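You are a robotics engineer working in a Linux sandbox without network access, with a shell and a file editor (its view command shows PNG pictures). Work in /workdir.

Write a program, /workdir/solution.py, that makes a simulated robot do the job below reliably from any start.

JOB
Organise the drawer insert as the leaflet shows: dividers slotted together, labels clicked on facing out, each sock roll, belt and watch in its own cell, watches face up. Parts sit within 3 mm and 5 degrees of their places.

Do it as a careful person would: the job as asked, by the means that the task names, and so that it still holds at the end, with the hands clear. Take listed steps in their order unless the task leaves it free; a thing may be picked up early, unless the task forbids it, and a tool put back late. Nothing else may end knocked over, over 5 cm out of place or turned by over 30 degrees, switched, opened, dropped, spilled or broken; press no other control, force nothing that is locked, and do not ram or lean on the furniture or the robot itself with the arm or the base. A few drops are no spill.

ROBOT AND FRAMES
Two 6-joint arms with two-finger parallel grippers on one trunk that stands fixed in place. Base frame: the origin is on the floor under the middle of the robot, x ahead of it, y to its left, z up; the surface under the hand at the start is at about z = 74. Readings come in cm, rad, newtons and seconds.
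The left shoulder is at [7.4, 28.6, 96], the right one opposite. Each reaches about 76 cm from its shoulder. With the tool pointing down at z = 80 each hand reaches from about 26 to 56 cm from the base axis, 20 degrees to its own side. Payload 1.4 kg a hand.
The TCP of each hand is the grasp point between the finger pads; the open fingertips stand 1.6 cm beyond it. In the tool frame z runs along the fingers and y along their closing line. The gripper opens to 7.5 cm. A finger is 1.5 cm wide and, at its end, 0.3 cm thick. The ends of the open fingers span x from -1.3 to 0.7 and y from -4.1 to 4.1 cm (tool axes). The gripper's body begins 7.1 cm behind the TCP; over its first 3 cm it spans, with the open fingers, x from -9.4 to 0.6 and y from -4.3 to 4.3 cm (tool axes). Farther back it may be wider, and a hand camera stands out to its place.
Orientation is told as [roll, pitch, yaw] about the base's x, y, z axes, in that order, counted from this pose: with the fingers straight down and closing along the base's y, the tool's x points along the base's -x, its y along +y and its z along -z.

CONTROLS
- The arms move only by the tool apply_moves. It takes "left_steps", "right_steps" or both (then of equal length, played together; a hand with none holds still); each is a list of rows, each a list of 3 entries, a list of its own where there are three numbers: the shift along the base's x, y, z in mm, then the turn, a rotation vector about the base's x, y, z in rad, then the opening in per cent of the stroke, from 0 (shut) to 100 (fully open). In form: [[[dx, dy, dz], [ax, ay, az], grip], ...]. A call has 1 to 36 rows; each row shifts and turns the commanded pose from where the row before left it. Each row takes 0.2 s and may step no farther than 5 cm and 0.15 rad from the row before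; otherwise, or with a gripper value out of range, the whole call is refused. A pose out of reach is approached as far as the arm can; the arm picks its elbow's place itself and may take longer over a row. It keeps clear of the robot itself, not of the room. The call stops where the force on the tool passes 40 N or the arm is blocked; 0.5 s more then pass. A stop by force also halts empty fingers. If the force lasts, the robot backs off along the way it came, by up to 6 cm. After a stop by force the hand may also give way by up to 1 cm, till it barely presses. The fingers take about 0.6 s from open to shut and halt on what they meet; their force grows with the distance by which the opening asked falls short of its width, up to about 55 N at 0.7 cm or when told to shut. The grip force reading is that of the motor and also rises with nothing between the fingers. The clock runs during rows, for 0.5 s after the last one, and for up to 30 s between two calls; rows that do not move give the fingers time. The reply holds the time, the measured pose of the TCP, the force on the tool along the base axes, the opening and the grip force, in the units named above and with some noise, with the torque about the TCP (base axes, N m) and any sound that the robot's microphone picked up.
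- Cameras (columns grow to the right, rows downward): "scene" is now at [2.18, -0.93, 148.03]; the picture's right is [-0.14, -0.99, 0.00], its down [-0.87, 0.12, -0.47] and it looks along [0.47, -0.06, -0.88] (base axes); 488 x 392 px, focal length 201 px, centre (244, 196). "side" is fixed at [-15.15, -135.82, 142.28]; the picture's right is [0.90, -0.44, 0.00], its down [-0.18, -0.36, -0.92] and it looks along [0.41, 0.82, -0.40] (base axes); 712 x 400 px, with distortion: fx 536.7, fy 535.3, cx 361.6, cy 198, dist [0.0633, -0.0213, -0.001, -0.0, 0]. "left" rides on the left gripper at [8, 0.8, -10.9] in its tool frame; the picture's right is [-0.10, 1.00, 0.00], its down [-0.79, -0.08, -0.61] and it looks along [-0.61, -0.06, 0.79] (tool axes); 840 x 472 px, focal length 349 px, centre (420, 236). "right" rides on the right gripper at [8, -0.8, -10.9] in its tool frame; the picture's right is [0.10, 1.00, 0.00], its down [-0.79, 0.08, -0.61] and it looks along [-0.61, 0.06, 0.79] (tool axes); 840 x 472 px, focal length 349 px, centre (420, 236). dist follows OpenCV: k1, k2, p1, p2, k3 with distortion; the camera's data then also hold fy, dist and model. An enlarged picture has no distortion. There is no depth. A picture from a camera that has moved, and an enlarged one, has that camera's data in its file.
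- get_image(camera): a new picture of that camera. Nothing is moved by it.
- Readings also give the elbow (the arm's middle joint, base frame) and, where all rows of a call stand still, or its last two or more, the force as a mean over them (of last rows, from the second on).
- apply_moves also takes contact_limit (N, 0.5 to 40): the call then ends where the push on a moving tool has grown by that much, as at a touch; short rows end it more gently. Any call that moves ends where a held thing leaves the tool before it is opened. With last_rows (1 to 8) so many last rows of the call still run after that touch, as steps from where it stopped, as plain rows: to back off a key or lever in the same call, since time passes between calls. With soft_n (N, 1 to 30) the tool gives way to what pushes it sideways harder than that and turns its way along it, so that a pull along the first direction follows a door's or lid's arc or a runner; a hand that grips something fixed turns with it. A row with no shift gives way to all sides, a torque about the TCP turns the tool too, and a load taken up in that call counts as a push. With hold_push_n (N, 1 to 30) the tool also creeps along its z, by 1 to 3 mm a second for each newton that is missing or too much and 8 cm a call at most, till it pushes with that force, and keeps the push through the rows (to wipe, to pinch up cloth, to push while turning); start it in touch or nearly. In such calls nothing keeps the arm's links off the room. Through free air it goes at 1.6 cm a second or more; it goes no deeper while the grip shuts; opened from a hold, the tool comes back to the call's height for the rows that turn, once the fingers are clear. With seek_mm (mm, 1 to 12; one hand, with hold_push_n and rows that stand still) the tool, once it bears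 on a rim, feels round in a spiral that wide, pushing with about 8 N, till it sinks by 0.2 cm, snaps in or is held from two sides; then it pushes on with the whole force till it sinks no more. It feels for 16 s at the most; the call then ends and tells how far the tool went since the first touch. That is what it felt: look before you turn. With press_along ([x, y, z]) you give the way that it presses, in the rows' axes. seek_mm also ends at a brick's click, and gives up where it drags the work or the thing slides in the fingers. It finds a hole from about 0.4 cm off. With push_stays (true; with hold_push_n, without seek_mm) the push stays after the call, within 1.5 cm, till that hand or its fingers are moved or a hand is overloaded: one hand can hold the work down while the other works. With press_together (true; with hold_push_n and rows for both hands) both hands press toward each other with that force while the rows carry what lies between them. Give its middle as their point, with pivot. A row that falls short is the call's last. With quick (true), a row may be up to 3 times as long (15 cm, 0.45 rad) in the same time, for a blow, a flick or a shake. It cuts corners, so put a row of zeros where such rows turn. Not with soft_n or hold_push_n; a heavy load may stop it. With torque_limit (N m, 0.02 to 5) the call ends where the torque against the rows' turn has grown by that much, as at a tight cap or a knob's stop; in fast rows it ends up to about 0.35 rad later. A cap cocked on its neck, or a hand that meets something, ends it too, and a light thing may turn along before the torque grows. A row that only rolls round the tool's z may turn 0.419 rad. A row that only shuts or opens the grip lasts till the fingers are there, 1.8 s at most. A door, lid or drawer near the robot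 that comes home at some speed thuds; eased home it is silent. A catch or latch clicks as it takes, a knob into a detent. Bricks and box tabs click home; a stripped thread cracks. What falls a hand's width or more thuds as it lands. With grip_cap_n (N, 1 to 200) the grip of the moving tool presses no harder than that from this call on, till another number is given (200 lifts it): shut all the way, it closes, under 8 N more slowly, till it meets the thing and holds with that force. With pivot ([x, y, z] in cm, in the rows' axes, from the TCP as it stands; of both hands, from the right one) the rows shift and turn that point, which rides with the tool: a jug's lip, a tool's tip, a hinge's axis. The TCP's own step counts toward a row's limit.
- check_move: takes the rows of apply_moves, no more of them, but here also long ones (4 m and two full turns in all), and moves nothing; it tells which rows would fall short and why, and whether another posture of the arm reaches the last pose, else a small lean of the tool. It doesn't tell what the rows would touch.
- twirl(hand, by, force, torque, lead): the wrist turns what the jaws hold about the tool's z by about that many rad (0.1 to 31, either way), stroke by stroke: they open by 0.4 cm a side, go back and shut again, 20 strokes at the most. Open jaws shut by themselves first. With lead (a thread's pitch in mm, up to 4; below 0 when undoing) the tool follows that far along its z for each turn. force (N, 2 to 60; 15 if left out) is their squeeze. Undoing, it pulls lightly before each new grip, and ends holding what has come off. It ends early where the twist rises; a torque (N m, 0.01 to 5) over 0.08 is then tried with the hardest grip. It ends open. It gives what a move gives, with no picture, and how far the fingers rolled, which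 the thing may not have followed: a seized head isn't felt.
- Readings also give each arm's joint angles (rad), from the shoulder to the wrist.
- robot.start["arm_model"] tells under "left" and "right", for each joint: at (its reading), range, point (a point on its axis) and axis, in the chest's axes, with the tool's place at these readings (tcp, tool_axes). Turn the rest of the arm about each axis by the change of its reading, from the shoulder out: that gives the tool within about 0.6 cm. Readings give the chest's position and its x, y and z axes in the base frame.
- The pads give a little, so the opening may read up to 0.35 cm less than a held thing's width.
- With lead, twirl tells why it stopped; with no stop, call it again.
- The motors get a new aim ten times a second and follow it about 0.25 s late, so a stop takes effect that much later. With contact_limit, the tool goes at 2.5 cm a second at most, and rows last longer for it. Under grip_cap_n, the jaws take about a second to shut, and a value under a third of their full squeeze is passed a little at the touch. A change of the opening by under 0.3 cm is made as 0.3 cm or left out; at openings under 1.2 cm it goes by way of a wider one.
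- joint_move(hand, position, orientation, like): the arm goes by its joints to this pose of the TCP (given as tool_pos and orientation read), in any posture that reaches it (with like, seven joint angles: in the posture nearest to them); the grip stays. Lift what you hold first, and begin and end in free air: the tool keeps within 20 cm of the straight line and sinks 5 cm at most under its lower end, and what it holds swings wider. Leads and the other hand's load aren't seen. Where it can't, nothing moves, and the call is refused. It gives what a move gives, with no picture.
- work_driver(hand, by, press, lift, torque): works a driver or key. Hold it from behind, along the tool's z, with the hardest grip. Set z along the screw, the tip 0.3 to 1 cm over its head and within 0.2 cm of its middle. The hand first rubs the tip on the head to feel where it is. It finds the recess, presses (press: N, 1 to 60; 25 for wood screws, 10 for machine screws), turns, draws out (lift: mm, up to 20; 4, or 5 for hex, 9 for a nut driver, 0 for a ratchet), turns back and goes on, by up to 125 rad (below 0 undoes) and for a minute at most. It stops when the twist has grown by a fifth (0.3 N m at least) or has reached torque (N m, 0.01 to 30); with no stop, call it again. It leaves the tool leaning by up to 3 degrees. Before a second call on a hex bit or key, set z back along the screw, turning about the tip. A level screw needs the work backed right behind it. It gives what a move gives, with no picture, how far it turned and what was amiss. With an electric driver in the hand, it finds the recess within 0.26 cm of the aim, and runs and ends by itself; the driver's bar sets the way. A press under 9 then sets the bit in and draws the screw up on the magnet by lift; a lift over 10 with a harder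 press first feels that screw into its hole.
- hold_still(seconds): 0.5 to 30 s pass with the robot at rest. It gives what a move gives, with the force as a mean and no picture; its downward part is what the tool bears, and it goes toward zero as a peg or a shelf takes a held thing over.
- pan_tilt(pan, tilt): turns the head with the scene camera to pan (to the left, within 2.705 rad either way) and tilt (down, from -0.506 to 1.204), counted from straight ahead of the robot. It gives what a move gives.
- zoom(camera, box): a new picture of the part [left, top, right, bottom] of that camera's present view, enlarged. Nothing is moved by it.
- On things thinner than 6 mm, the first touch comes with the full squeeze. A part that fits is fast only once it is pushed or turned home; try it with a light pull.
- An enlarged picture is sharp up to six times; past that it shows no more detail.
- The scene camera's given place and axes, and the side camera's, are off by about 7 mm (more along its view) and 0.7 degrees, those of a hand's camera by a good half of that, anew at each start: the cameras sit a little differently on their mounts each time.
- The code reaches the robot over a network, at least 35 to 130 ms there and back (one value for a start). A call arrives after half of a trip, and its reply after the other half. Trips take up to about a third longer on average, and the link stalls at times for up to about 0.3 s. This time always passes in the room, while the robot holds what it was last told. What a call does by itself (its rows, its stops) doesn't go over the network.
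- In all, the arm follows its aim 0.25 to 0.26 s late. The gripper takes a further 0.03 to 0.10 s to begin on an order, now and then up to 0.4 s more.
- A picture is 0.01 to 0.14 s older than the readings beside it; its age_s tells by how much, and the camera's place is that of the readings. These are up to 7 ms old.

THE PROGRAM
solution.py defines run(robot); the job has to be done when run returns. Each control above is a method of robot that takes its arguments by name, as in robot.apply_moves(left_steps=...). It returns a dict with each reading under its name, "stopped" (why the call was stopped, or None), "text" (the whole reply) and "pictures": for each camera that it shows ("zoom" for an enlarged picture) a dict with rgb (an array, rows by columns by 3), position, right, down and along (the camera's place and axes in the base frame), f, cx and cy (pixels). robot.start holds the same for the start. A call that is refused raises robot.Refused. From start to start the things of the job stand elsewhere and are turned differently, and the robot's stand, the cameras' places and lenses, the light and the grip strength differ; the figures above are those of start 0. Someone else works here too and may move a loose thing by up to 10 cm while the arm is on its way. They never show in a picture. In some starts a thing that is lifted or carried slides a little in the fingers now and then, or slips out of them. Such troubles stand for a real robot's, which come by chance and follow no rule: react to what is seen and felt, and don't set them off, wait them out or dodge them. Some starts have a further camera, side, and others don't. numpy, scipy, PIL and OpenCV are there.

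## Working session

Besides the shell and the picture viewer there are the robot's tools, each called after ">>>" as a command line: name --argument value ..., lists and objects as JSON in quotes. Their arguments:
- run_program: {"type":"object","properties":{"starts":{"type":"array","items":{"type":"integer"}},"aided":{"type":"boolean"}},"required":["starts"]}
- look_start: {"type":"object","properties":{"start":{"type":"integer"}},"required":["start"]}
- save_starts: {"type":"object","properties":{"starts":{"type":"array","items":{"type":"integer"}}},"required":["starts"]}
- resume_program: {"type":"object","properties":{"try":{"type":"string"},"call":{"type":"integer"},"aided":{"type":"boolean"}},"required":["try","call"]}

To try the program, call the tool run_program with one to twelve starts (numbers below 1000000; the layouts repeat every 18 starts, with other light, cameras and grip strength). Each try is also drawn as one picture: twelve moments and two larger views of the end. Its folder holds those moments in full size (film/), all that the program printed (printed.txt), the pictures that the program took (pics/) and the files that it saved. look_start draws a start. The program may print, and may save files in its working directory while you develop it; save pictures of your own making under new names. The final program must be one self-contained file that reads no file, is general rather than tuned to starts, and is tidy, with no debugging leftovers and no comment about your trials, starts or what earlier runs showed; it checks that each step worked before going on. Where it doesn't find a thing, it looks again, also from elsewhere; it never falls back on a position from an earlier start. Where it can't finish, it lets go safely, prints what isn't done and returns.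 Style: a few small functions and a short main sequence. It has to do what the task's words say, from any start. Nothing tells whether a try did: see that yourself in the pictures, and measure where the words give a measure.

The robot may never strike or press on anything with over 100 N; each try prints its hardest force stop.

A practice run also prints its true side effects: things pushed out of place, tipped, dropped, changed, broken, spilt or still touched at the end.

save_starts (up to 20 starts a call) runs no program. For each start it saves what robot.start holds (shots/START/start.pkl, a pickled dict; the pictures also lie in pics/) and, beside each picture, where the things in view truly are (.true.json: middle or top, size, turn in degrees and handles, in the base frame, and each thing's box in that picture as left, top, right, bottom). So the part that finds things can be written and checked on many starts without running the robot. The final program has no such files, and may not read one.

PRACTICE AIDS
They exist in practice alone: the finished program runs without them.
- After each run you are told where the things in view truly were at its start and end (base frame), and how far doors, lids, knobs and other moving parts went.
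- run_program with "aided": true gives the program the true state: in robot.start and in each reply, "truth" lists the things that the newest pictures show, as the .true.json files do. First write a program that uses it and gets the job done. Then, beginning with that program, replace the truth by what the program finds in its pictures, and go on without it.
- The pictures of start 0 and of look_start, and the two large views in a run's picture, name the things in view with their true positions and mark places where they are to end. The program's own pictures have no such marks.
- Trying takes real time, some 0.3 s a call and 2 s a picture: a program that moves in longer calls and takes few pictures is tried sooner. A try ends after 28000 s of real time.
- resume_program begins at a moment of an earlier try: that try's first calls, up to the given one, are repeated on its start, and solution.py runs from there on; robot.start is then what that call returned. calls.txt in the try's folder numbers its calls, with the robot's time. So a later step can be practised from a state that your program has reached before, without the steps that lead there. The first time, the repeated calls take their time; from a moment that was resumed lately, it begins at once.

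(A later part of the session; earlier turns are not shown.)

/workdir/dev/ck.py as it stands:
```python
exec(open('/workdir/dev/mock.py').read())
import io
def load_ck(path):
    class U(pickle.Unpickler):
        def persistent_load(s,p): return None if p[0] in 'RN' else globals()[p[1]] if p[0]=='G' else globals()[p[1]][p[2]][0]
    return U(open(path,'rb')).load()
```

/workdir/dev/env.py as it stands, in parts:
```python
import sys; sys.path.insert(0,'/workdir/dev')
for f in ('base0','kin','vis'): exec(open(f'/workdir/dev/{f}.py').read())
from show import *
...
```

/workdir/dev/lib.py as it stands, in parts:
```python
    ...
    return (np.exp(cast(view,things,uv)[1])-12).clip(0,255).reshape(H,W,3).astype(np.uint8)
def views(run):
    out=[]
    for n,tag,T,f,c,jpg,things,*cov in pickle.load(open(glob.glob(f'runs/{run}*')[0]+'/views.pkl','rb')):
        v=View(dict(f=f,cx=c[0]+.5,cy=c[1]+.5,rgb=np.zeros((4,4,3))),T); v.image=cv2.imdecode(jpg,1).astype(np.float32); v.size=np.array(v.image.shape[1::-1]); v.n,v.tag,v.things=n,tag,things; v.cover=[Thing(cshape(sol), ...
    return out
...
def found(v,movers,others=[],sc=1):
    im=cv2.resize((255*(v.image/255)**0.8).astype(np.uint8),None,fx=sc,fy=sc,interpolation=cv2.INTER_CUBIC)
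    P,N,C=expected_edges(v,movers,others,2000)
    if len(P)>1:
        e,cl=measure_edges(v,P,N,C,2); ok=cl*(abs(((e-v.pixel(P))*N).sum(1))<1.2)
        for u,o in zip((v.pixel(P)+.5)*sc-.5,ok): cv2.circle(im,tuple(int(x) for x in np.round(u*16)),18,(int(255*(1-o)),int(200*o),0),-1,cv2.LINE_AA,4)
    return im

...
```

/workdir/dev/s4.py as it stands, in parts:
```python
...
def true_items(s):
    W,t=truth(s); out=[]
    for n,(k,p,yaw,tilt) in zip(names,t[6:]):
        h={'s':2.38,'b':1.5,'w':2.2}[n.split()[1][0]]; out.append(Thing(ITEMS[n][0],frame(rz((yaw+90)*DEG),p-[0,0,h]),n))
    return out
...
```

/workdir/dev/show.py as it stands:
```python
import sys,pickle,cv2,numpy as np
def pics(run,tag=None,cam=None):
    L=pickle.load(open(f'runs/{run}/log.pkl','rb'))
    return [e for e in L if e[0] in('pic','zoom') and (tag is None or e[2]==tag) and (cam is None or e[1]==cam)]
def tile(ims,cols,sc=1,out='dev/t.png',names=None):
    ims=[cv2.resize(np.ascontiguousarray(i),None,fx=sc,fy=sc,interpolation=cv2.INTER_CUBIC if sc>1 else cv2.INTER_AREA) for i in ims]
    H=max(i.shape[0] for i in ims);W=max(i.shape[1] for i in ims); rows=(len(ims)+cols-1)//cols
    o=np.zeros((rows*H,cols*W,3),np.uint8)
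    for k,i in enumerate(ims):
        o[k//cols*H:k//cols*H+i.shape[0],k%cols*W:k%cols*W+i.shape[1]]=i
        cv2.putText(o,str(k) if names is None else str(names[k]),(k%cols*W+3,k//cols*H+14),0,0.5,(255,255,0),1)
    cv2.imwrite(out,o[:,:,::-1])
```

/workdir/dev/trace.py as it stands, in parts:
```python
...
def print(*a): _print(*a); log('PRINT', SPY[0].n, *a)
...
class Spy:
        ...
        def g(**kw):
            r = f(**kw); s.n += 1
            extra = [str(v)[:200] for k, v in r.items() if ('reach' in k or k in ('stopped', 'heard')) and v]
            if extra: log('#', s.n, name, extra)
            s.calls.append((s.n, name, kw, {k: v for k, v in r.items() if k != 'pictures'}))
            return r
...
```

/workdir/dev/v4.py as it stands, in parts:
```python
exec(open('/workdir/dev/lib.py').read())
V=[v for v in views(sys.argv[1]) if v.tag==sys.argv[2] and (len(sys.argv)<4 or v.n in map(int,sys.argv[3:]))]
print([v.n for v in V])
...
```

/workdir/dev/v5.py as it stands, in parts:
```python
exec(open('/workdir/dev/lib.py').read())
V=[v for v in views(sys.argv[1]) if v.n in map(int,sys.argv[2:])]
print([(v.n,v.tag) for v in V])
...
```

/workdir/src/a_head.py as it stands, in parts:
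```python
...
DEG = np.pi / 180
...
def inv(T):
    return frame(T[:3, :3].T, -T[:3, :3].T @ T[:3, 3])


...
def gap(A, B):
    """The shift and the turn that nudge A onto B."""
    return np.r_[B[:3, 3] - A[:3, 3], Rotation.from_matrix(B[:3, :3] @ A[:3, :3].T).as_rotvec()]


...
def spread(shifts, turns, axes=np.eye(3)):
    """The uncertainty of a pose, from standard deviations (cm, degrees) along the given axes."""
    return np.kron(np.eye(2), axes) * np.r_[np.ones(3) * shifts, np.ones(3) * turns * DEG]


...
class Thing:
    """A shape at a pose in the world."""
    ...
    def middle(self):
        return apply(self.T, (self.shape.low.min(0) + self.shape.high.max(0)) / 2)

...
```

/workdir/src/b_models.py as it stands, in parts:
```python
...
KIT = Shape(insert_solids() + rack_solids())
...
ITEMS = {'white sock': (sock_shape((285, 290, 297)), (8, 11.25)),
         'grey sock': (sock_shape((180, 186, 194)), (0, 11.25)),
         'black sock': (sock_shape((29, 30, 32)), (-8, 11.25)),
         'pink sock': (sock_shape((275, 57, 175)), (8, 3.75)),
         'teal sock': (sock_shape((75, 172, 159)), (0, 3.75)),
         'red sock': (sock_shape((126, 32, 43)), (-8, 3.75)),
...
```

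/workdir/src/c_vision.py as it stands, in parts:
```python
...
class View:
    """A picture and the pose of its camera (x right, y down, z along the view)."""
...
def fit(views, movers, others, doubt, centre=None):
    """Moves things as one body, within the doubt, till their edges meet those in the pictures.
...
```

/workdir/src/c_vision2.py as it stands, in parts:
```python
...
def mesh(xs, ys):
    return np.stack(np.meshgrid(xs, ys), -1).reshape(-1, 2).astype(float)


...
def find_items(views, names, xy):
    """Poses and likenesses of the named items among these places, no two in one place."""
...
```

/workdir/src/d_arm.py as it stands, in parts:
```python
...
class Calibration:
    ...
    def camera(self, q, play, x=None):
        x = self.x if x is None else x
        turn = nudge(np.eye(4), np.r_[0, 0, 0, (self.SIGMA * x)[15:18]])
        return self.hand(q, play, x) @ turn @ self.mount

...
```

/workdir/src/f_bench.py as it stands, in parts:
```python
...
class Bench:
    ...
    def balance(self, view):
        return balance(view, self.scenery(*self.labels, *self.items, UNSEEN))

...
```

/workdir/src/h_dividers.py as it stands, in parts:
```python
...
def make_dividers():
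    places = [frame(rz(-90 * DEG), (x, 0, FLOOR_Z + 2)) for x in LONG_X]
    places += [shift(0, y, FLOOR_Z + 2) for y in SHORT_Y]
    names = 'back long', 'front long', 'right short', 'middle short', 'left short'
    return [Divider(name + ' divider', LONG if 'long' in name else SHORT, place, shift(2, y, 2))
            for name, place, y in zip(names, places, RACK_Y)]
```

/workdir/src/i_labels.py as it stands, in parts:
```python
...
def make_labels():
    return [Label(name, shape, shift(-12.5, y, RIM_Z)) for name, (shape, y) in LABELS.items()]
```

View /workdir/dev/t.png

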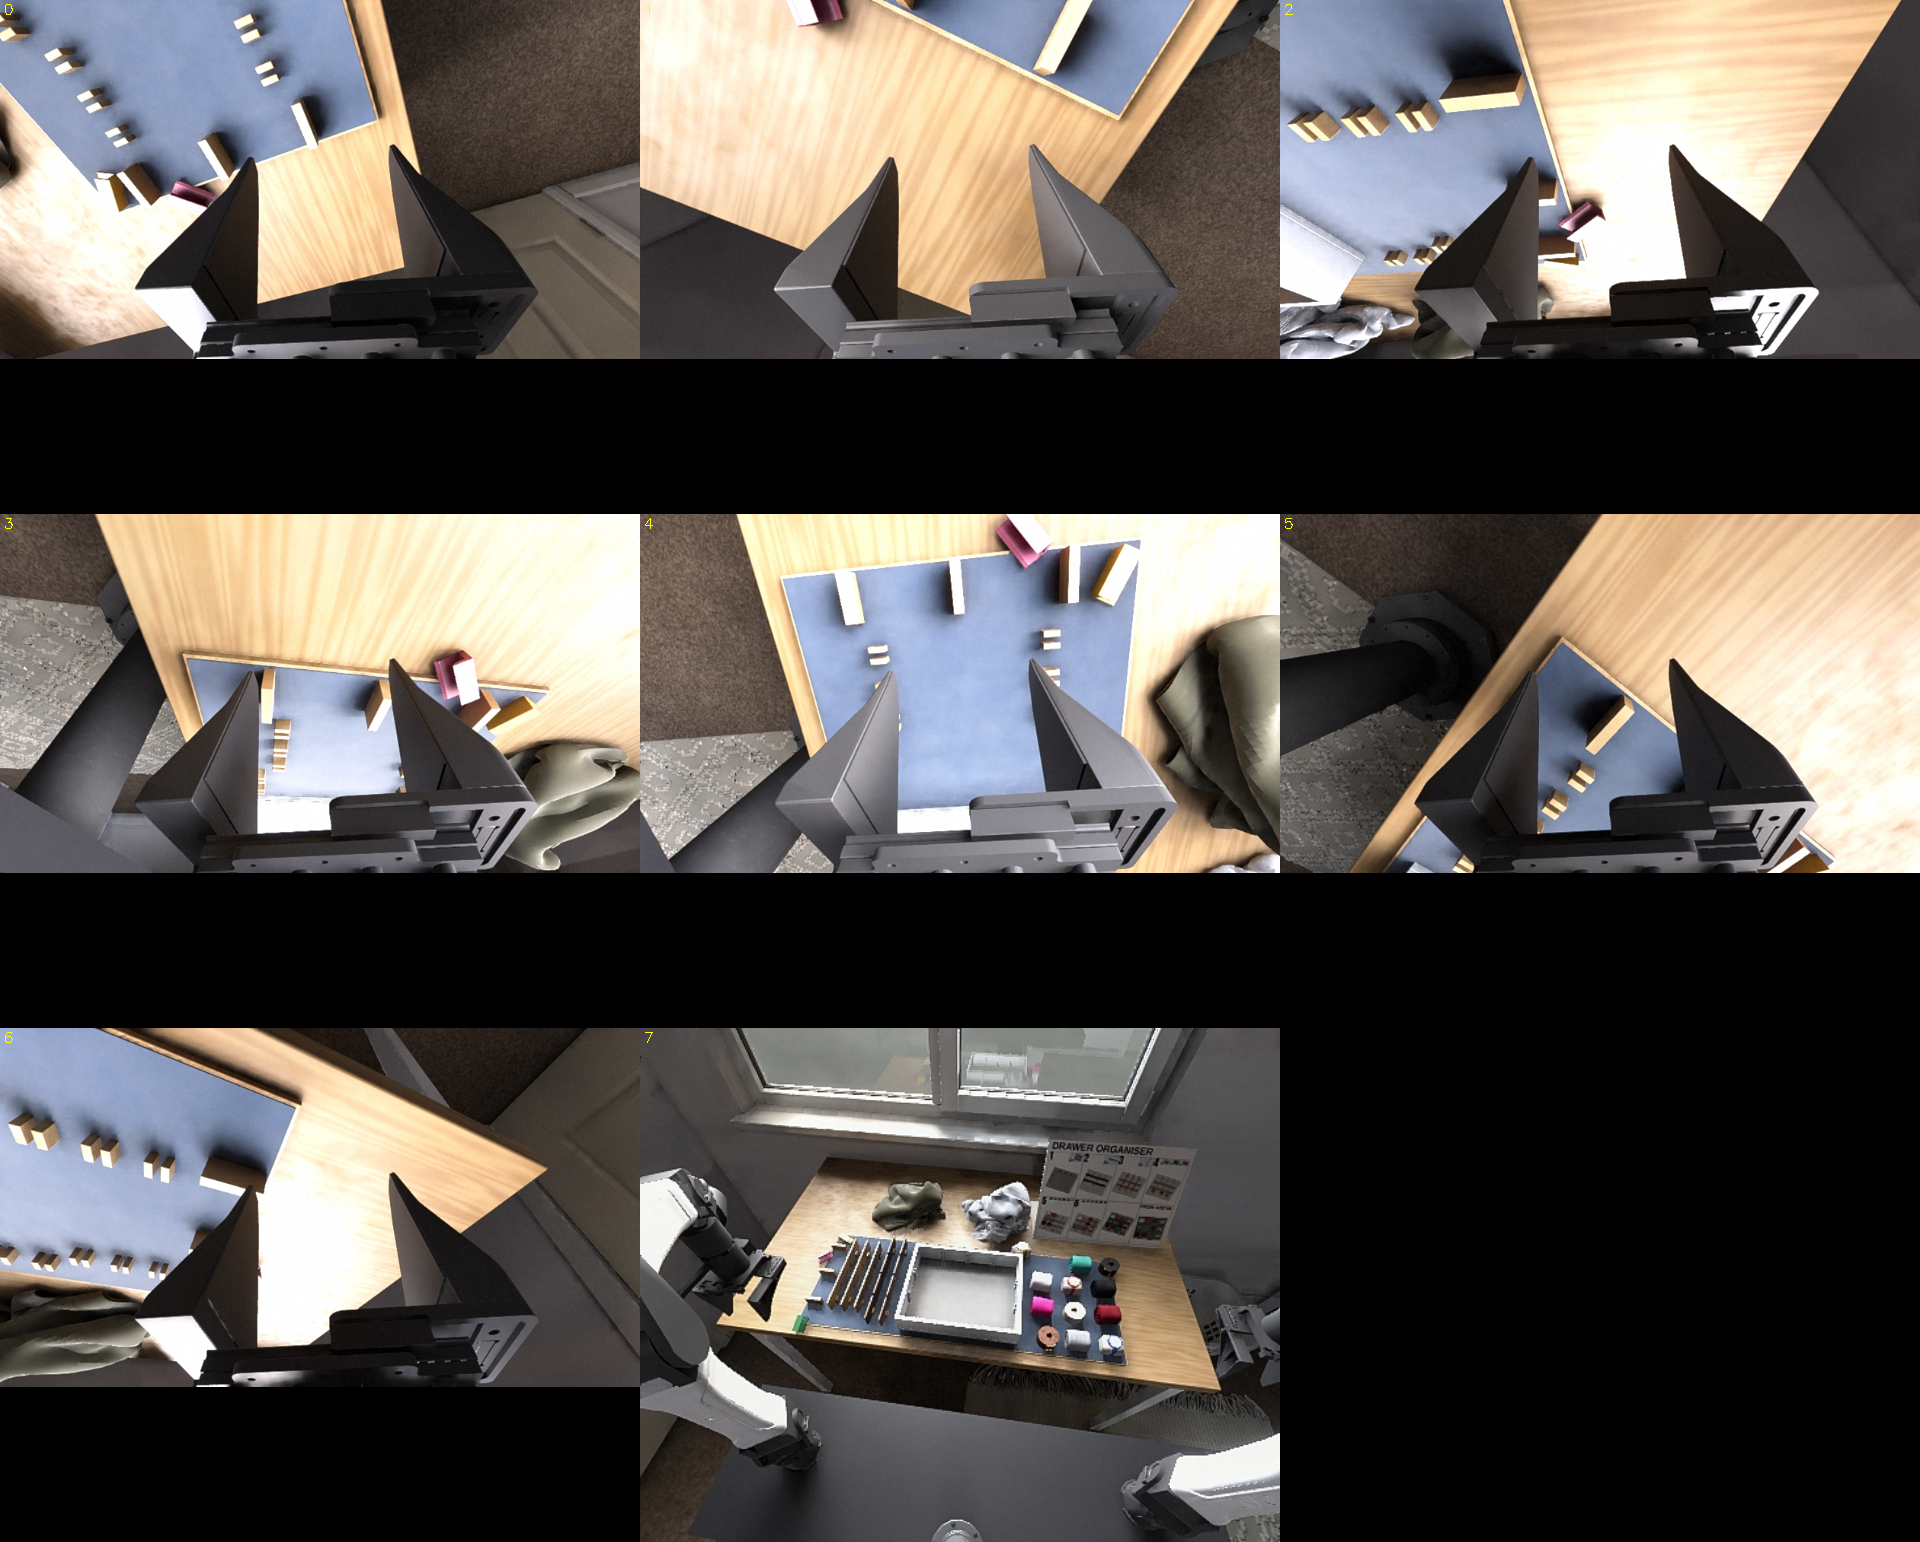

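>>> save_starts --starts '[36,37,38,39,40,41,42,43,44,45,46,47,48,49,50,51,52,53,54,55]'

```text
shots/36: start.pkl, pics/000_scene.true.json, pics/000_right.true.json, pics/000_left.true.json, pics/000_side.true.json
shots/37: start.pkl, pics/000_scene.true.json, pics/000_right.true.json, pics/000_left.true.json, pics/000_side.true.json
shots/38: start.pkl, pics/000_scene.true.json, pics/000_right.true.json, pics/000_left.true.json, pics/000_side.true.json
shots/39: start.pkl, pics/000_scene.true.json, pics/000_right.true.json, pics/000_left.true.json, pics/000_side.true.json
shots/40: start.pkl, pics/000_scene.true.json, pics/000_right.true.json, pics/000_left.true.json, pics/000_side.true.json
shots/41: start.pkl, pics/000_scene.true.json, pics/000_right.true.json, pics/000_left.true.json, pics/000_side.true.json
shots/42: start.pkl, pics/000_scene.true.json, pics/000_right.true.json, pics/000_left.true.json, pics/000_side.true.json
shots/43: start.pkl, pics/000_scene.true.json, pics/000_right.true.json, pics/000_left.true.json, pics/000_side.true.json
shots/44: start.pkl, pics/000_scene.true.json, pics/000_right.true.json, pics/000_left.true.json, pics/000_side.true.json
shots/45: start.pkl, pics/000_scene.true.json, pics/000_right.true.json, pics/000_left.true.json, pics/000_side.true.json
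shots/46: start.pkl, pics/000_scene.true.json, pics/000_right.true.json, pics/000_left.true.json, pics/000_side.true.json
shots/47: start.pkl, pics/000_scene.true.json, pics/000_right.true.json, pics/000_left.true.json, pics/000_side.true.json
shots/48: start.pkl, pics/000_scene.true.json, pics/000_right.true.json, pics/000_left.true.json, pics/000_side.true.json
shots/49: start.pkl, pics/000_scene.true.json, pics/000_right.true.json, pics/000_left.true.json, pics/000_side.true.json
shots/50: start.pkl, pics/000_scene.true.json, pics/000_right.true.json, pics/000_left.true.json, pics/000_side.true.json
shots/51: start.pkl, pics/000_scene.true.json, pics/000_right.true.json, pics/000_left.true.json, pics/000_side.true.json
shots/52: start.pkl, pics/000_scene.true.json, pics/000_right.true.json, pics/000_left.true.json, pics/000_side.true.json
shots/53: start.pkl, pics/000_scene.true.json, pics/000_right.true.json, pics/000_left.true.json, pics/000_side.true.json
shots/54: start.pkl, pics/000_scene.true.json, pics/000_right.true.json, pics/000_left.true.json, pics/000_side.true.json
shots/55: start.pkl, pics/000_scene.true.json, pics/000_right.true.json, pics/000_left.true.json, pics/000_side.true.json
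```

>>> save_starts --starts '[56,57,58,59,60,61,62,63,64,65,66,67,68,69,70,71,72,73,74,75]'

```text
shots/56: start.pkl, pics/000_scene.true.json, pics/000_right.true.json, pics/000_left.true.json, pics/000_side.true.json
shots/57: start.pkl, pics/000_scene.true.json, pics/000_right.true.json, pics/000_left.true.json, pics/000_side.true.json
shots/58: start.pkl, pics/000_scene.true.json, pics/000_right.true.json, pics/000_left.true.json, pics/000_side.true.json
shots/59: start.pkl, pics/000_scene.true.json, pics/000_right.true.json, pics/000_left.true.json, pics/000_side.true.json
shots/60: start.pkl, pics/000_scene.true.json, pics/000_right.true.json, pics/000_left.true.json, pics/000_side.true.json
shots/61: start.pkl, pics/000_scene.true.json, pics/000_right.true.json, pics/000_left.true.json, pics/000_side.true.json
shots/62: start.pkl, pics/000_scene.true.json, pics/000_right.true.json, pics/000_left.true.json, pics/000_side.true.json
shots/63: start.pkl, pics/000_scene.true.json, pics/000_right.true.json, pics/000_left.true.json, pics/000_side.true.json
shots/64: start.pkl, pics/000_scene.true.json, pics/000_right.true.json, pics/000_left.true.json, pics/000_side.true.json
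shots/65: start.pkl, pics/000_scene.true.json, pics/000_right.true.json, pics/000_left.true.json, pics/000_side.true.json
shots/66: start.pkl, pics/000_scene.true.json, pics/000_right.true.json, pics/000_left.true.json, pics/000_side.true.json
shots/67: start.pkl, pics/000_scene.true.json, pics/000_right.true.json, pics/000_left.true.json, pics/000_side.true.json
shots/68: start.pkl, pics/000_scene.true.json, pics/000_right.true.json, pics/000_left.true.json, pics/000_side.true.json
shots/69: start.pkl, pics/000_scene.true.json, pics/000_right.true.json, pics/000_left.true.json, pics/000_side.true.json
shots/70: start.pkl, pics/000_scene.true.json, pics/000_right.true.json, pics/000_left.true.json, pics/000_side.true.json
shots/71: start.pkl, pics/000_scene.true.json, pics/000_right.true.json, pics/000_left.true.json, pics/000_side.true.json
shots/72: start.pkl, pics/000_scene.true.json, pics/000_right.true.json, pics/000_left.true.json, pics/000_side.true.json
shots/73: start.pkl, pics/000_scene.true.json, pics/000_right.true.json, pics/000_left.true.json, pics/000_side.true.json
shots/74: start.pkl, pics/000_scene.true.json, pics/000_right.true.json, pics/000_left.true.json, pics/000_side.true.json
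shots/75: start.pkl, pics/000_scene.true.json, pics/000_right.true.json, pics/000_left.true.json, pics/000_side.true.json
```

```bash
cd /workdir && python - <<'E'
import cv2,numpy as np,json
ims=[]
for s in range(36,76):
    im=cv2.imread(f'shots/{s}/pics/000_scene.png'); t=json.load(open(f'shots/{s}/pics/000_scene.true.json'))
    T=t if isinstance(t,list) else t.get('things',t)
    try:
        B=np.array([x['box'] for x in T if 'box' in x]); c=((B[:,:2].min(0)+B[:,2:].max(0))/2).astype(int)
    except Exception as e: c=np.array([244,200])
    x0=np.clip(c[0]-160,0,488-320); y0=np.clip(c[1]-70,0,392-140)
    im=im[y0:y0+140,x0:x0+320].copy(); cv2.putText(im,str(s),(3,14),0,0.5,(0,255,255),1); ims.append(im)
cv2.imwrite('dev/t.png',np.vstack([np.hstack(ims[k:k+5]) for k in range(0,40,5)]))
E
```

```text
(no output)
```

View /workdir/dev/t.png

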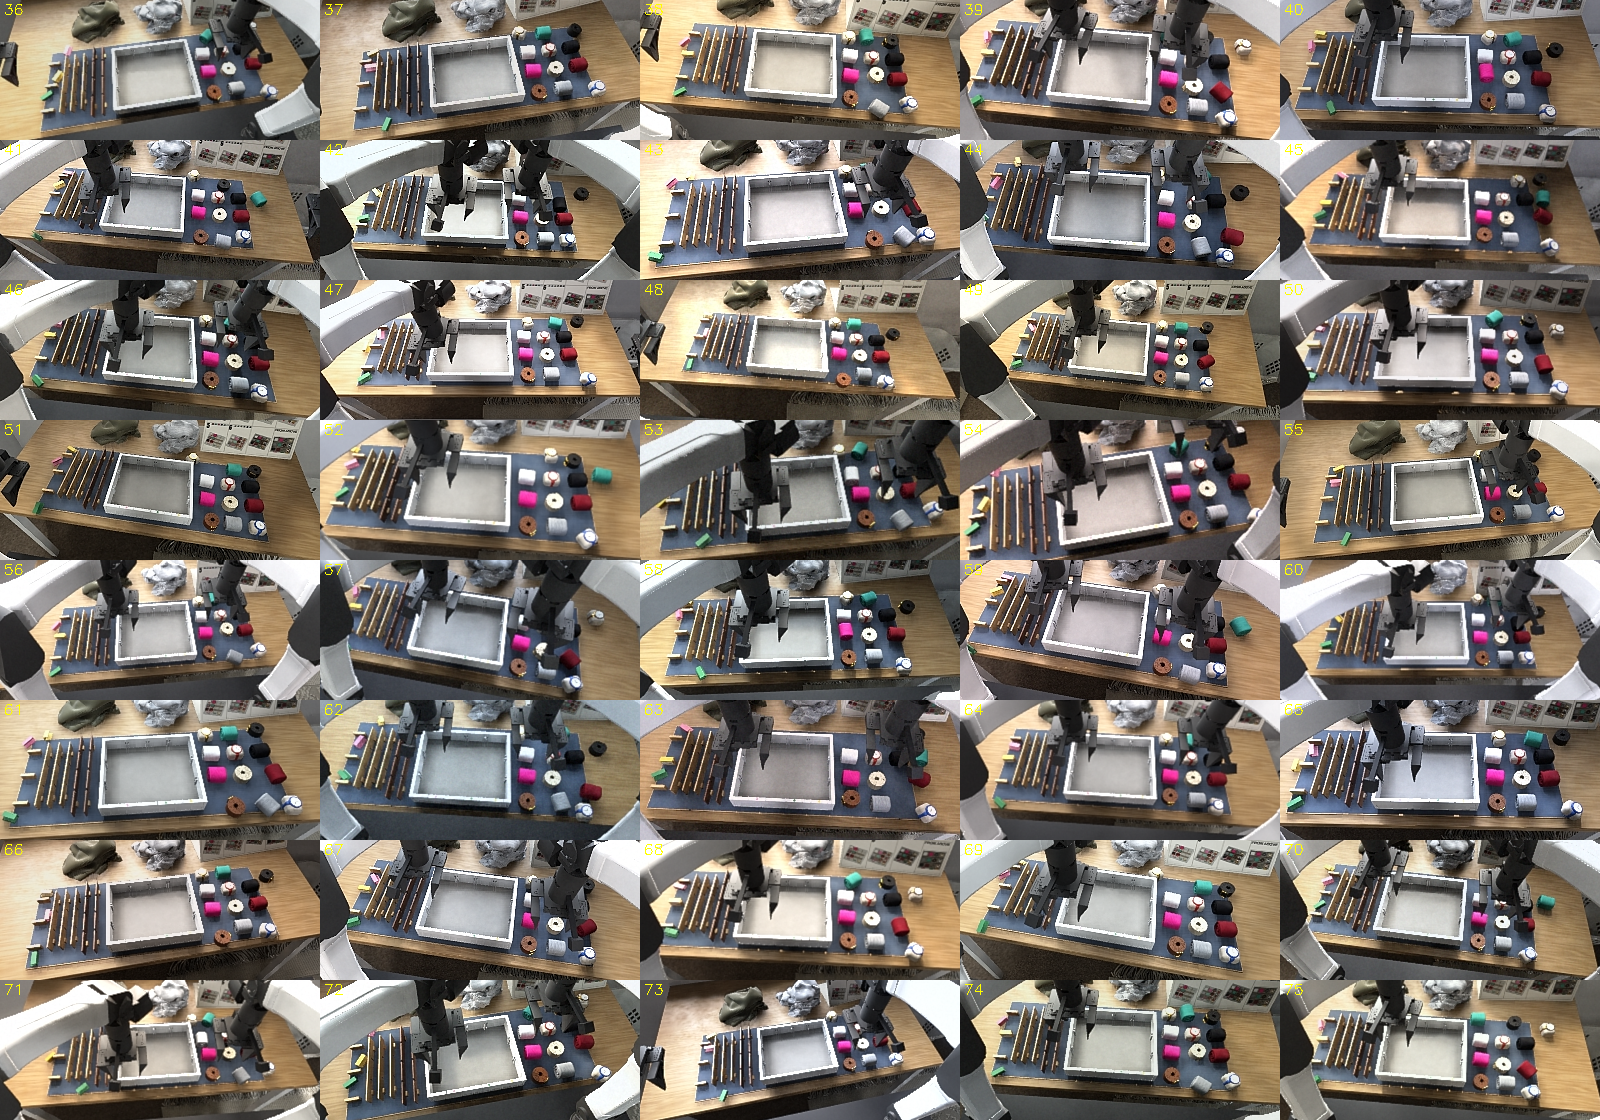

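```bash
cd /workdir && cat dev/scn.py dev/mock.py | head -70; cat > dev/i1.py <<'E'
exec(open('/workdir/dev/s4.py').read().split("if __name__")[0])
def seated():
    return [Thing(KIT)]+[Thing(d.shape,d.place) for d in make_dividers()]+[Thing(l.shape,l.place) for l in make_labels()]
def first_survey(run):
    V=[v for v in views(run) if v.tag=='items']; return [v for v in V if v.n==V[0].n]
if __name__=='__main__':
  for run,s in (('023_start21',3),('023_start22',4),('023_start29',11)):
    V=[balance(v,seated()) for v in first_survey(run)]
    xy = mesh(np.arange(-17, 23, 1.25), np.arange(-55, 13, 1.25))
    xy = xy[(xy[:, 1] < -18) | (xy[:, 0] > 15) & (xy[:, 1] < -10)]
    t=time.time(); F=find_items(V,list(ITEMS),xy); print(run,'t',time.time()-t)
    things={n:Thing(ITEMS[n][0],T,n) for n,(T,_) in F.items()}; tr={t.name:t for t in true_items(s)}
    for n,th in things.items():
        T0=th.T; t=time.time()
        sh=fit(V,[th],seated()+[o for o in things.values() if o is not th],spread([.25,.25,.03],[.5,.5,6]),th.middle())[0]
        h=Thing(th.shape,th.T); hs=fit(V[:1],[h],seated()+[o for o in things.values() if o is not th],spread([.1,.1,.03],[.5,.5,3]),th.middle())[0]
        def err(T): g=gap(tr[n].T,T); yaw=np.arctan2(*(inv(tr[n].T)@T)[[1,0],0])/DEG; return g[:3],round((yaw+90)%180-90)
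        print('%-12s %.1f share %.2f head %.2f'%(n,F[n][1],sh,hs),*((err(T0),err(th.T),err(h.T)) if n in tr else (gap(T0,th.T),)),'%.1f'%(time.time()-t))
E
python dev/i1.py | sed 's/array//g'
```

```text
def kit_things(): return [Thing(KIT)]+[Thing(LONG if y<26 else SHORT,shift(2,y,2)) for y in RACK_Y]
def survey(s):
    d=glob.glob(f'runs/00[45]_start{s}')[0]; return [load_pic(f'{d}/pics/{n}') for n in ('005_scene','006_zoom','007_zoom','008_zoom','009_zoom','010_zoom')]
def truth(s):
    seen={}
    for f in glob.glob(f'shots/{s}/pics/*.true.json'):
        for t in json.load(open(f))['things']: seen[(t['name'],tuple(t['centre']))]=t
    ins=[t for t in seen.values() if t['name']=='drawer insert'][0]; W=frame(rz((ins['yaw']+90)*DEG),ins['centre'][:2]+[74.8])
    return W,[(t['name'],apply(inv(W),t['centre']),t['yaw']-ins['yaw']-90,t['tilt']) for t in seen.values()]
exec(open('/workdir/dev/lib.py').read())
def log(*a): pass
def keep(*a): pass
LAY={0:(35.5,-4),1:(45.9,-4),2:(40.5,1),3:(40.5,6),4:(40.5,6),5:(45.5,11),6:(39.9,1.9),7:(45.5,-4),8:(35.5,6),9:(40.5,6),10:(40.5,1),11:(45.5,6),12:(50.4,-3.5),13:(45.5,11),14:(45.5,6),15:(50.5,6),16:(40.5,11),17:(45.5,-4)}
def mock(lay,seated=True):
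    class R: start=pickle.load(open('shots/0/start.pkl','rb'))
    b=Bench(R,make_dividers(),make_labels(),make_items()); base=inv(shift(*LAY[lay],74.8)); b.limits=[BEYOND,Thing(PLATFORM,base)]
    for a in b.arms: a.calibration.foot=base@FEET[a.side]; a.update(a.reply)
    if seated:
        for d in b.dividers: d.T=d.place
    return b
def desc(T):
    R=T[:3,:3]; return 'yaw %.0f lean %.0f'%(np.arctan2(-R[0,1],R[1,1])/DEG,np.sign(-R[2,0])*np.arccos(min(1,-R[2,2]))/DEG)
def chain_plan(b,P):
    out=[]; t=time.time()
    for _ in range(6):
        arm,g,spot=plan_move(b,P)
        if not arm: out.append('FAIL'); break
        out.append('%s w%.1f c%.1f [%s e%.1f/%.1f] -> %s(%.0f,%.0f)[%s e%.1f/%.1f]'%(arm.side[0],g.width,g.cost,desc(P.T@g.T),reach_ease(arm,P.T@g.T),space_ease(P.T@g.T,g.width+P.slack(P.T),b.things(P)),spot.way.__name__[:4],*spot.put[:2,3],desc(spot.put@g.T),reach_ease(arm,spot.put@g.T),space_ease(spot.put@g.T,g.width+.4,b.things(P)))); P.T=spot.rest
        if norm(gap(P.T,P.place)[:3])<0.1: P.done=True; break
    return '%.0fs '%(time.time()-t)+' | '.join(out)
```

```bash
cd /workdir && python - <<'E'
s=open('dev/lib.py').read()
s=s.replace("def views(run):","def views(run,want=lambda n,tag:True):").replace("        v=View(dict(f=f,cx","        if not want(n,tag): continue\n        v=View(dict(f=f,cx")
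open('dev/lib.py','w').write(s)
s=open('dev/i1.py').read()
s=s.replace("V=[v for v in views(run) if v.tag=='items']; return [v for v in V if v.n==V[0].n]","N=[]\n    def want(n,tag):\n        if tag=='items': N.append(n); return n==N[0]\n    return views(run,want)")
open('dev/i1.py','w').write(s)
for f in ('v4','v5'):
    s=open(f'dev/{f}.py').read()
    s=s.replace("V=[v for v in views(sys.argv[1]) if v.tag==sys.argv[2] and (len(sys.argv)<4 or v.n in map(int,sys.argv[3:]))]","V=views(sys.argv[1],lambda n,tag:tag==sys.argv[2] and (len(sys.argv)<4 or n in map(int,sys.argv[3:])))")
    s=s.replace("V=[v for v in views(sys.argv[1]) if v.n in map(int,sys.argv[2:])]","V=views(sys.argv[1],lambda n,tag:n in map(int,sys.argv[2:]))")
    open(f'dev/{f}.py','w').write(s)
E
python dev/i1.py | sed 's/array//g'
```

```text
023_start21 t 24.39008617401123
white sock   3.0 share 0.69 head 0.90 (([ 0.05,  0.  , -0.02]), -4) (([ 0.1 , -0.03, -0.02]), 0) (([ 0.03, -0.07, -0.01]), 1) 0.3
grey sock    2.8 share 0.74 head 0.79 (([ 0.05, -0.05, -0.02]), 0) (([ 0.05, -0.03, -0.  ]), 0) (([ 0.03, -0.11, -0.01]), 1) 0.3
black sock   2.5 share 0.87 head 1.00 (([-0.05, -0.1 , -0.02]), 4) (([ 0.06, -0.13,  0.03]), 0) (([ 0.01, -0.08,  0.03]), 1) 0.3
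pink sock    3.9 share 0.82 head 0.86 (([ 0.1 ,  0.  , -0.02]), -4) (([ 0.08, -0.04,  0.  ]), 0) (([ 0.  , -0.07, -0.  ]), 1) 0.3
teal sock    4.3 share 0.75 head 0.76 (([ 0.05,  0.05, -0.02]), -3) (([-0.01, -0.03, -0.02]), -1) (([-0.09,  0.03, -0.01]), -2) 0.3
red sock     4.0 share 0.70 head 0.82 (([ 0.05, -0.05, -0.02]), 6) (([ 0.02, -0.1 , -0.02]), 0) (([-0.02, -0.09, -0.01]), 0) 0.3
black belt   1.2 share 0.75 head 0.98 (([ 0.05, -0.15,  0.  ]), -38) (([ 0.09, -0.17,  0.02]), -39) (([ 0.06, -0.17,  0.02]), -40) 0.3
brown belt   1.9 share 0.77 head 0.76 (([-0.05,  0.1 ,  0.  ]), 70) (([-0.06,  0.04, -0.02]), 71) (([-0.09,  0.  , -0.01]), 72) 0.3
cream belt   3.3 share 0.69 head 0.84 (([ 0.15, -0.  ,  0.  ]), 6) (([ 0.13, -0.  , -0.  ]), 8) (([ 0.11, -0.04,  0.01]), 10) 0.3
gold watch   0.7 share 0.61 head 0.68 (([ 0.05, -0.1 , -0.  ]), -8) (([ 0.08, -0.09,  0.14]), 1) (([-0.02,  0.02,  0.13]), 1) 0.3
blue watch   1.8 share 0.74 head 0.81 [ 0.11 -0.06  0.01  0.   -0.03  0.09] 0.3
red watch    2.5 share 0.71 head 0.82 [-0.02  0.04 -0.01  0.    0.01 -0.01] 0.3
023_start22 t 25.75039052963257
white sock   1.3 share 0.69 head 0.90 (([ 0.15,  0.  , -0.02]), -4) (([-0.1 ,  0.07,  0.18]), 1) (([0.  , 0.07, 0.19]), -1) 0.3
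grey sock    1.7 share 0.45 head 0.81 (([ 0.15,  0.2 , -0.02]), 0) (([ 0.09,  0.21, -0.04]), 0) (([ 0.05,  0.04, -0.05]), -1) 0.3
black sock   1.3 share 0.50 head 0.93 (([-0.3 ,  0.  , -0.02]), -6) (([-0.3 ,  0.16,  0.14]), 0) (([-0.09,  0.02,  0.17]), 2) 0.3
pink sock    3.0 share 0.70 head 0.88 (([ 0.15,  0.1 , -0.02]), -2) (([-0.05,  0.01,  0.08]), -1) (([-0.12, -0.01,  0.08]), -1) 0.3
teal sock    2.9 share 0.52 head 0.80 (([-0.05,  0.05, -0.02]), -10) (([-0.25,  0.02,  0.17]), -4) (([-0.17, -0.04,  0.19]), -2) 0.3
red sock     3.2 share 0.46 head 0.80 (([ 0.2 ,  0.15, -0.02]), 6) (([0.01, 0.13, 0.01]), 1) (([-0.06, -0.07,  0.03]), 3) 0.3
black belt   0.8 share 0.39 head 0.82 (([-0.2,  0. , -0. ]), 46) (([-0.26, -0.04,  0.09]), 48) (([-0.  , -0.01,  0.11]), 48) 0.3
brown belt   1.1 share 0.62 head 0.76 (([-0.15,  0.1 ,  0.  ]), 70) (([-0.2 ,  0.08,  0.28]), 75) (([-0.19,  0.05,  0.29]), 74) 0.3
cream belt   2.1 share 0.67 head 0.91 (([-0.  , -0.05,  0.  ]), -40) (([ 0.02, -0.  ,  0.09]), -40) (([-0.03, -0.11,  0.1 ]), -40) 0.3
gold watch   1.3 share 0.32 head 0.50 (([-0.1,  0. , -0. ]), -2) (([-0.47,  0.17,  0.14]), 0) (([-0.23,  0.09,  0.16]), 0) 0.3
blue watch   1.6 share 0.39 head 0.81 [-0.09  0.03  0.06 -0.   -0.01 -0.06] 0.3
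red watch    1.7 share 0.59 head 0.82 [-0.11  0.04  0.25  0.02  0.02  0.01] 0.3
023_start29 t 27.16768527030945
white sock   2.3 share 0.77 head 0.91 (([ 0.15,  0.  , -0.02]), -4) (([-0.05, -0.01,  0.04]), 1) (([-0.03,  0.01,  0.05]), 0) 0.3
grey sock    2.5 share 0.69 head 0.77 (([ 0.25,  0.05, -0.02]), 0) (([ 0.07, -0.01,  0.04]), -1) (([ 0.05, -0.01,  0.03]), -1) 0.3
black sock   1.8 share 0.77 head 0.87 (([ 0.25,  0.1 , -0.02]), -6) (([0.11, 0.  , 0.01]), 0) (([0.06, 0.01, 0.01]), 1) 0.3
pink sock    2.9 share 0.85 head 0.90 (([ 0.3 ,  0.  , -0.02]), -4) (([ 0.06, -0.07, -0.03]), 1) (([-0.03, -0.09, -0.03]), 0) 0.3
teal sock    3.4 share 0.62 head 0.62 (([ 0.25,  0.1 , -0.02]), -4) (([-0.08, -0.02,  0.07]), -3) (([-0.09, -0.03,  0.07]), -4) 0.3
red sock     3.3 share 0.78 head 0.85 (([ 0.2 ,  0.  , -0.02]), 4) (([ 0.07, -0.06,  0.03]), 0) (([ 0.06, -0.04,  0.04]), 0) 0.3
black belt   1.8 share 0.86 head 0.94 (([ 0.05, -0.15, -0.  ]), -18) (([-0.07, -0.11,  0.1 ]), -21) (([-0.1 , -0.12,  0.1 ]), -26) 0.3
brown belt   1.6 share 0.77 head 0.78 (([-0.15,  0.  ,  0.  ]), 70) (([-0.04,  0.04,  0.01]), 71) (([-0.07,  0.02,  0.01]), 73) 0.3
cream belt   2.6 share 0.78 head 0.91 (([-0.  , -0.05,  0.  ]), -40) (([ 0.03, -0.14, -0.01]), -44) (([ 0.03, -0.13, -0.01]), -44) 0.3
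gold watch   2.1 share 0.46 head 0.58 (([ 0.05,  0.  , -0.  ]), -4) (([ 0.13, -0.05,  0.01]), 4) (([ 0.07, -0.01,  0.02]), 4) 0.3
blue watch   0.5 share 0.47 head 0.68 [-0.06  0.24  0.26  0.1   0.02 -0.03] 0.3
red watch    2.3 share 0.78 head 0.85 [-0.13 -0.    0.06  0.01  0.02  0.02] 0.3
```

```bash
cd /workdir && grep -E "^look|^mount|^kit" runs/023_start22/log.txt | grep -E "right|kit" | awk '$2<500 || $1!="look"' | cut -c1-120 | head -30; cat > dev/i2.py <<'E'
exec(open('/workdir/dev/i1.py').read().split("if __name__")[0])
V=first_survey(sys.argv[1]); tr=true_items(int(sys.argv[2]))
tile([cv2.resize(found(v,seated()+tr,[]),(640,int(640*v.size[1]/v.size[0]))) for v in V[:1]+V[2:]],3)
E
python dev/i2.py 023_start22 4
```

```text
kit 0.813915360166328
look 11 right share 0.76 at [-2.84 -1.89 20.06] moved [-1.    2.14  0.08] [ 4.99 -4.54 -1.39] t 2.0
look 13 right share 0.75 at [ -6.05 -14.14  20.27] moved [-0.23 -0.1   0.26] [ 0.14 -0.42  0.06] t 0.9
look 15 right share 0.66 at [ 0.03 -2.13 15.11] moved [ 0.   -0.02 -0.05] [-0.07  0.23 -0.08] t 0.1
look 17 right share 0.69 at [  2.52 -21.73  13.83] moved [0.33 0.26 0.07] [ 0.5  -0.09  0.3 ] t 0.1
look 19 right share 0.50 at [-8.89  4.09 12.86] moved [ 0.06 -0.04 -0.02] [-0.08  0.03 -0.12] t 0.1
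look 21 right share 0.75 at [-0.58 -0.32 12.7 ] moved [-0.38 -0.18  0.09] [-0.12 -0.04  0.44] t 0.1
look 23 right share 0.44 at [ -3.93 -16.01  12.23] moved [ 0.08 -0.    0.  ] [ 0.01 -0.13 -0.13] t 0.1
mount right 0.9894736842105263 [  7.58  -0.78 -10.7 ] 7
look 47 right share 0.80 at [ -8.47 -37.04  25.39] moved [-0.23  0.01  0.14] [-0.37 -0.24 -0.15] t 0.1
look 233 right share 0.65 at [ -8.   -37.2   25.27] moved [-0.14 -0.06  0.11] [-0.14 -0.04 -0.11] t 0.1
look 316 right share 0.65 at [ -8.16 -37.07  25.15] moved [-0.06 -0.02  0.06] [-0.07 -0.02 -0.04] t 0.1
look 383 right share 0.63 at [ -8.08 -37.01  25.08] moved [-0.03 -0.02  0.03] [-0.03  0.01 -0.01] t 0.1
look 488 right share 0.83 at [ -7.08 -31.07  15.82] moved [-0.37 -0.24 -0.16] [-0.08 -0.09  0.03] t 0.1
look 490 right share 0.00 at [ -7.13 -46.37  16.85] moved [0. 0. 0.] [0. 0. 0.] t 0.0
look 492 right share 0.00 at [  2.55 -47.85  16.16] moved [0. 0. 0.] [0. 0. 0.] t 0.0
look 494 right share 0.00 at [ 11.82 -40.8   16.42] moved [0. 0. 0.] [0. 0. 0.] t 0.0
look 496 right share 0.09 at [ 10.51 -23.14  15.98] moved [0. 0. 0.] [0. 0. 0.] t 0.1
look 498 right share 0.00 at [  4.89 -30.53  15.96] moved [0. 0. 0.] [0. 0. 0.] t 0.0Traceback (most recent call last):
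  File "/workdir/dev/i2.py", line 1, in <module>
    exec(open('/workdir/dev/i1.py').read().split("if __name__")[0])
    ~~~~^^^^^^^^^^^^^^^^^^^^^^^^^^^^^^^^^^^^^^^^^^^^^^^^^^^^^^^^^^^
  File "<string>", line 1
    exec(open('/workdir/dev/s4.py').read().split("
                                                 ^
SyntaxError: unterminated string literal (detected at line 1)
```

View /workdir/dev/t.png

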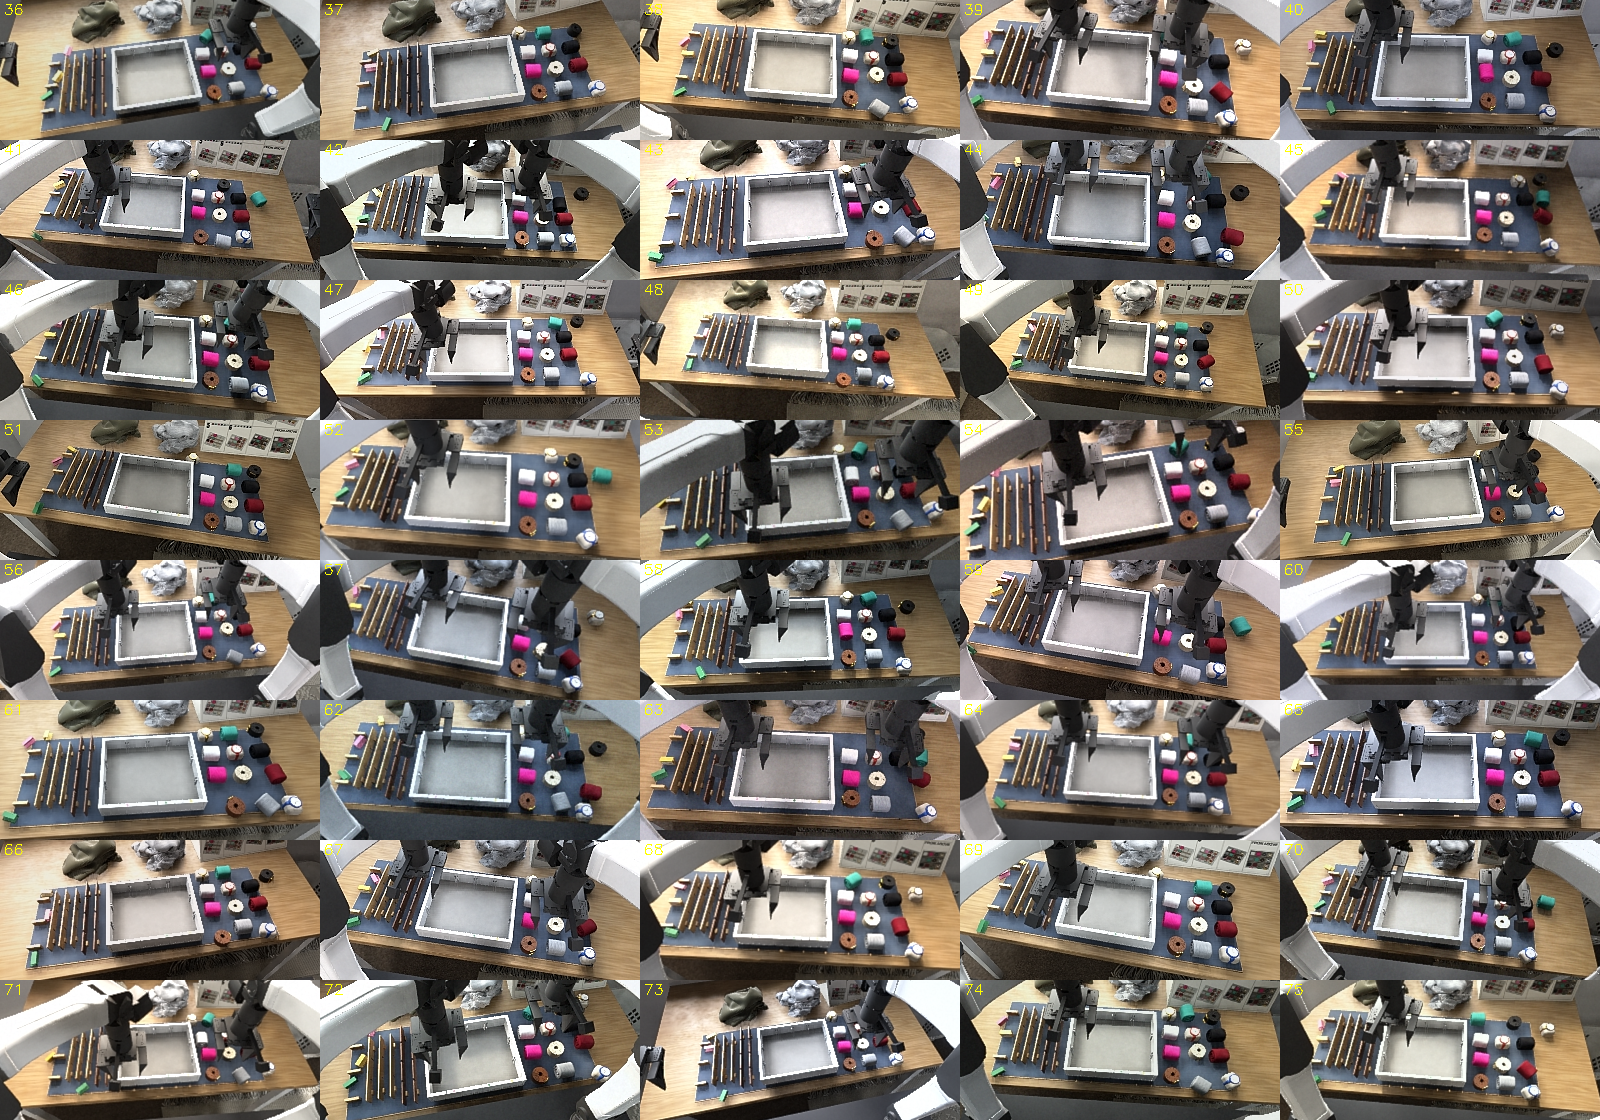

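```bash
cd /workdir && cat > dev/k7.py <<'E'
exec(open('/workdir/dev/ck.py').read())
for path in sys.argv[1:]:
  b=load_ck(path)
  for a in b.arms:
    c=a.calibration; p=c.SIGMA*c.x
    print(path[5:17],a.side,len(c.sightings),'zero',p[:6]/DEG,'foot',p[6:9],p[9:12]/DEG,'sag',p[18:24]/DEG)
    chi=[]
    for q,play,rates,cam,info in c.sightings:
        m=gap(c.camera(q,play),cam); chi.append(m@info@m)
    chi=np.array(chi); print('   chi median %.1f p90 %.1f max %.1f'%(np.median(chi),np.percentile(chi,90),chi.max()))
    for k in np.argsort(-chi)[:5]:
        q,play,rates,cam,info=c.sightings[k]
        if chi[k]>15: m=gap(c.camera(q,play),cam); print('    ',k,'%.0f'%chi[k],q,m[:3],m[3:]/DEG)
E
python dev/k7.py runs/023_start22/ck_956* runs/023_start21/ck_663* $(ls runs/023_start29/ck_*black_sock* | head -1) $(ls runs/023_start33/ck_*green* | head -1) 2>&1 | cut -c1-190; ls runs/023_start21/ | grep ck_ | tr '\n' ' '
```

```text
023_start22/ left 64 zero [-0.14  0.46  0.3   1.71  2.24 -1.02] foot [ 0.17 -0.19 -0.41] [ 0.02 -1.34 -0.26] sag [0.   0.04 0.05 0.42 0.7  0.03]
   chi median 2.5 p90 6.1 max 15.0
023_start22/ right 107 zero [ 0.61  0.08  1.48 -8.19  0.66 -1.35] foot [-3.    0.06  0.12] [-0.35 -0.86 -0.5 ] sag [ 0.    0.04  0.03  0.76  2.09 -0.21]
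   chi median 3.2 p90 19.7 max 358.7
     6 359 [ 0.67  0.74  1.3   1.36 -0.11  0.74] [ 0.32 -0.15  0.36] [-0.88 -1.15 -0.11]
     46 188 [ 0.88  1.    0.81  1.1  -0.38 -0.78] [ 0.45  0.08 -0.25] [-0.23 -0.07 -0.05]
     3 78 [0.29 0.67 1.29 1.2  0.23 0.44] [ 0.18  0.17 -0.08] [-0.49  0.13 -0.1 ]
     4 67 [0.95 0.78 1.14 1.07 0.23 0.71] [ 0.13 -0.01  0.08] [ 0.21 -0.4  -0.36]
     48 67 [0.93 0.85 1.11 1.03 0.18 0.64] [-0.16 -0.22  0.01] [-0.15 -0.23 -0.11]
Traceback (most recent call last):
  File "/workdir/dev/k7.py", line 3, in <module>
    b=load_ck(path)
  File "<string>", line 6, in load_ck
FileNotFoundError: [Errno 2] No such file or directory: 'runs/023_start21/ck_663*'
ck_1072_red_sock.pkl ck_1147_white_sock.pkl ck_115_front_long_divider.pkl ck_1254_grey_sock.pkl ck_1336_red_sock.pkl ck_1413_white_sock.pkl ck_147_right_short_divider.pkl ck_1520_grey_sock.pkl ck_176_middle_short_divider.pkl ck_208_left_short_divider.pkl ck_287_pink_label.pkl ck_354_green_label.pkl ck_398_yellow_label.pkl ck_541_white_sock.pkl ck_633_grey_sock.pkl ck_681_black_sock.pkl ck_743_pink_sock.pkl ck_80_back_long_divider.pkl ck_837_teal_sock.pkl 
```

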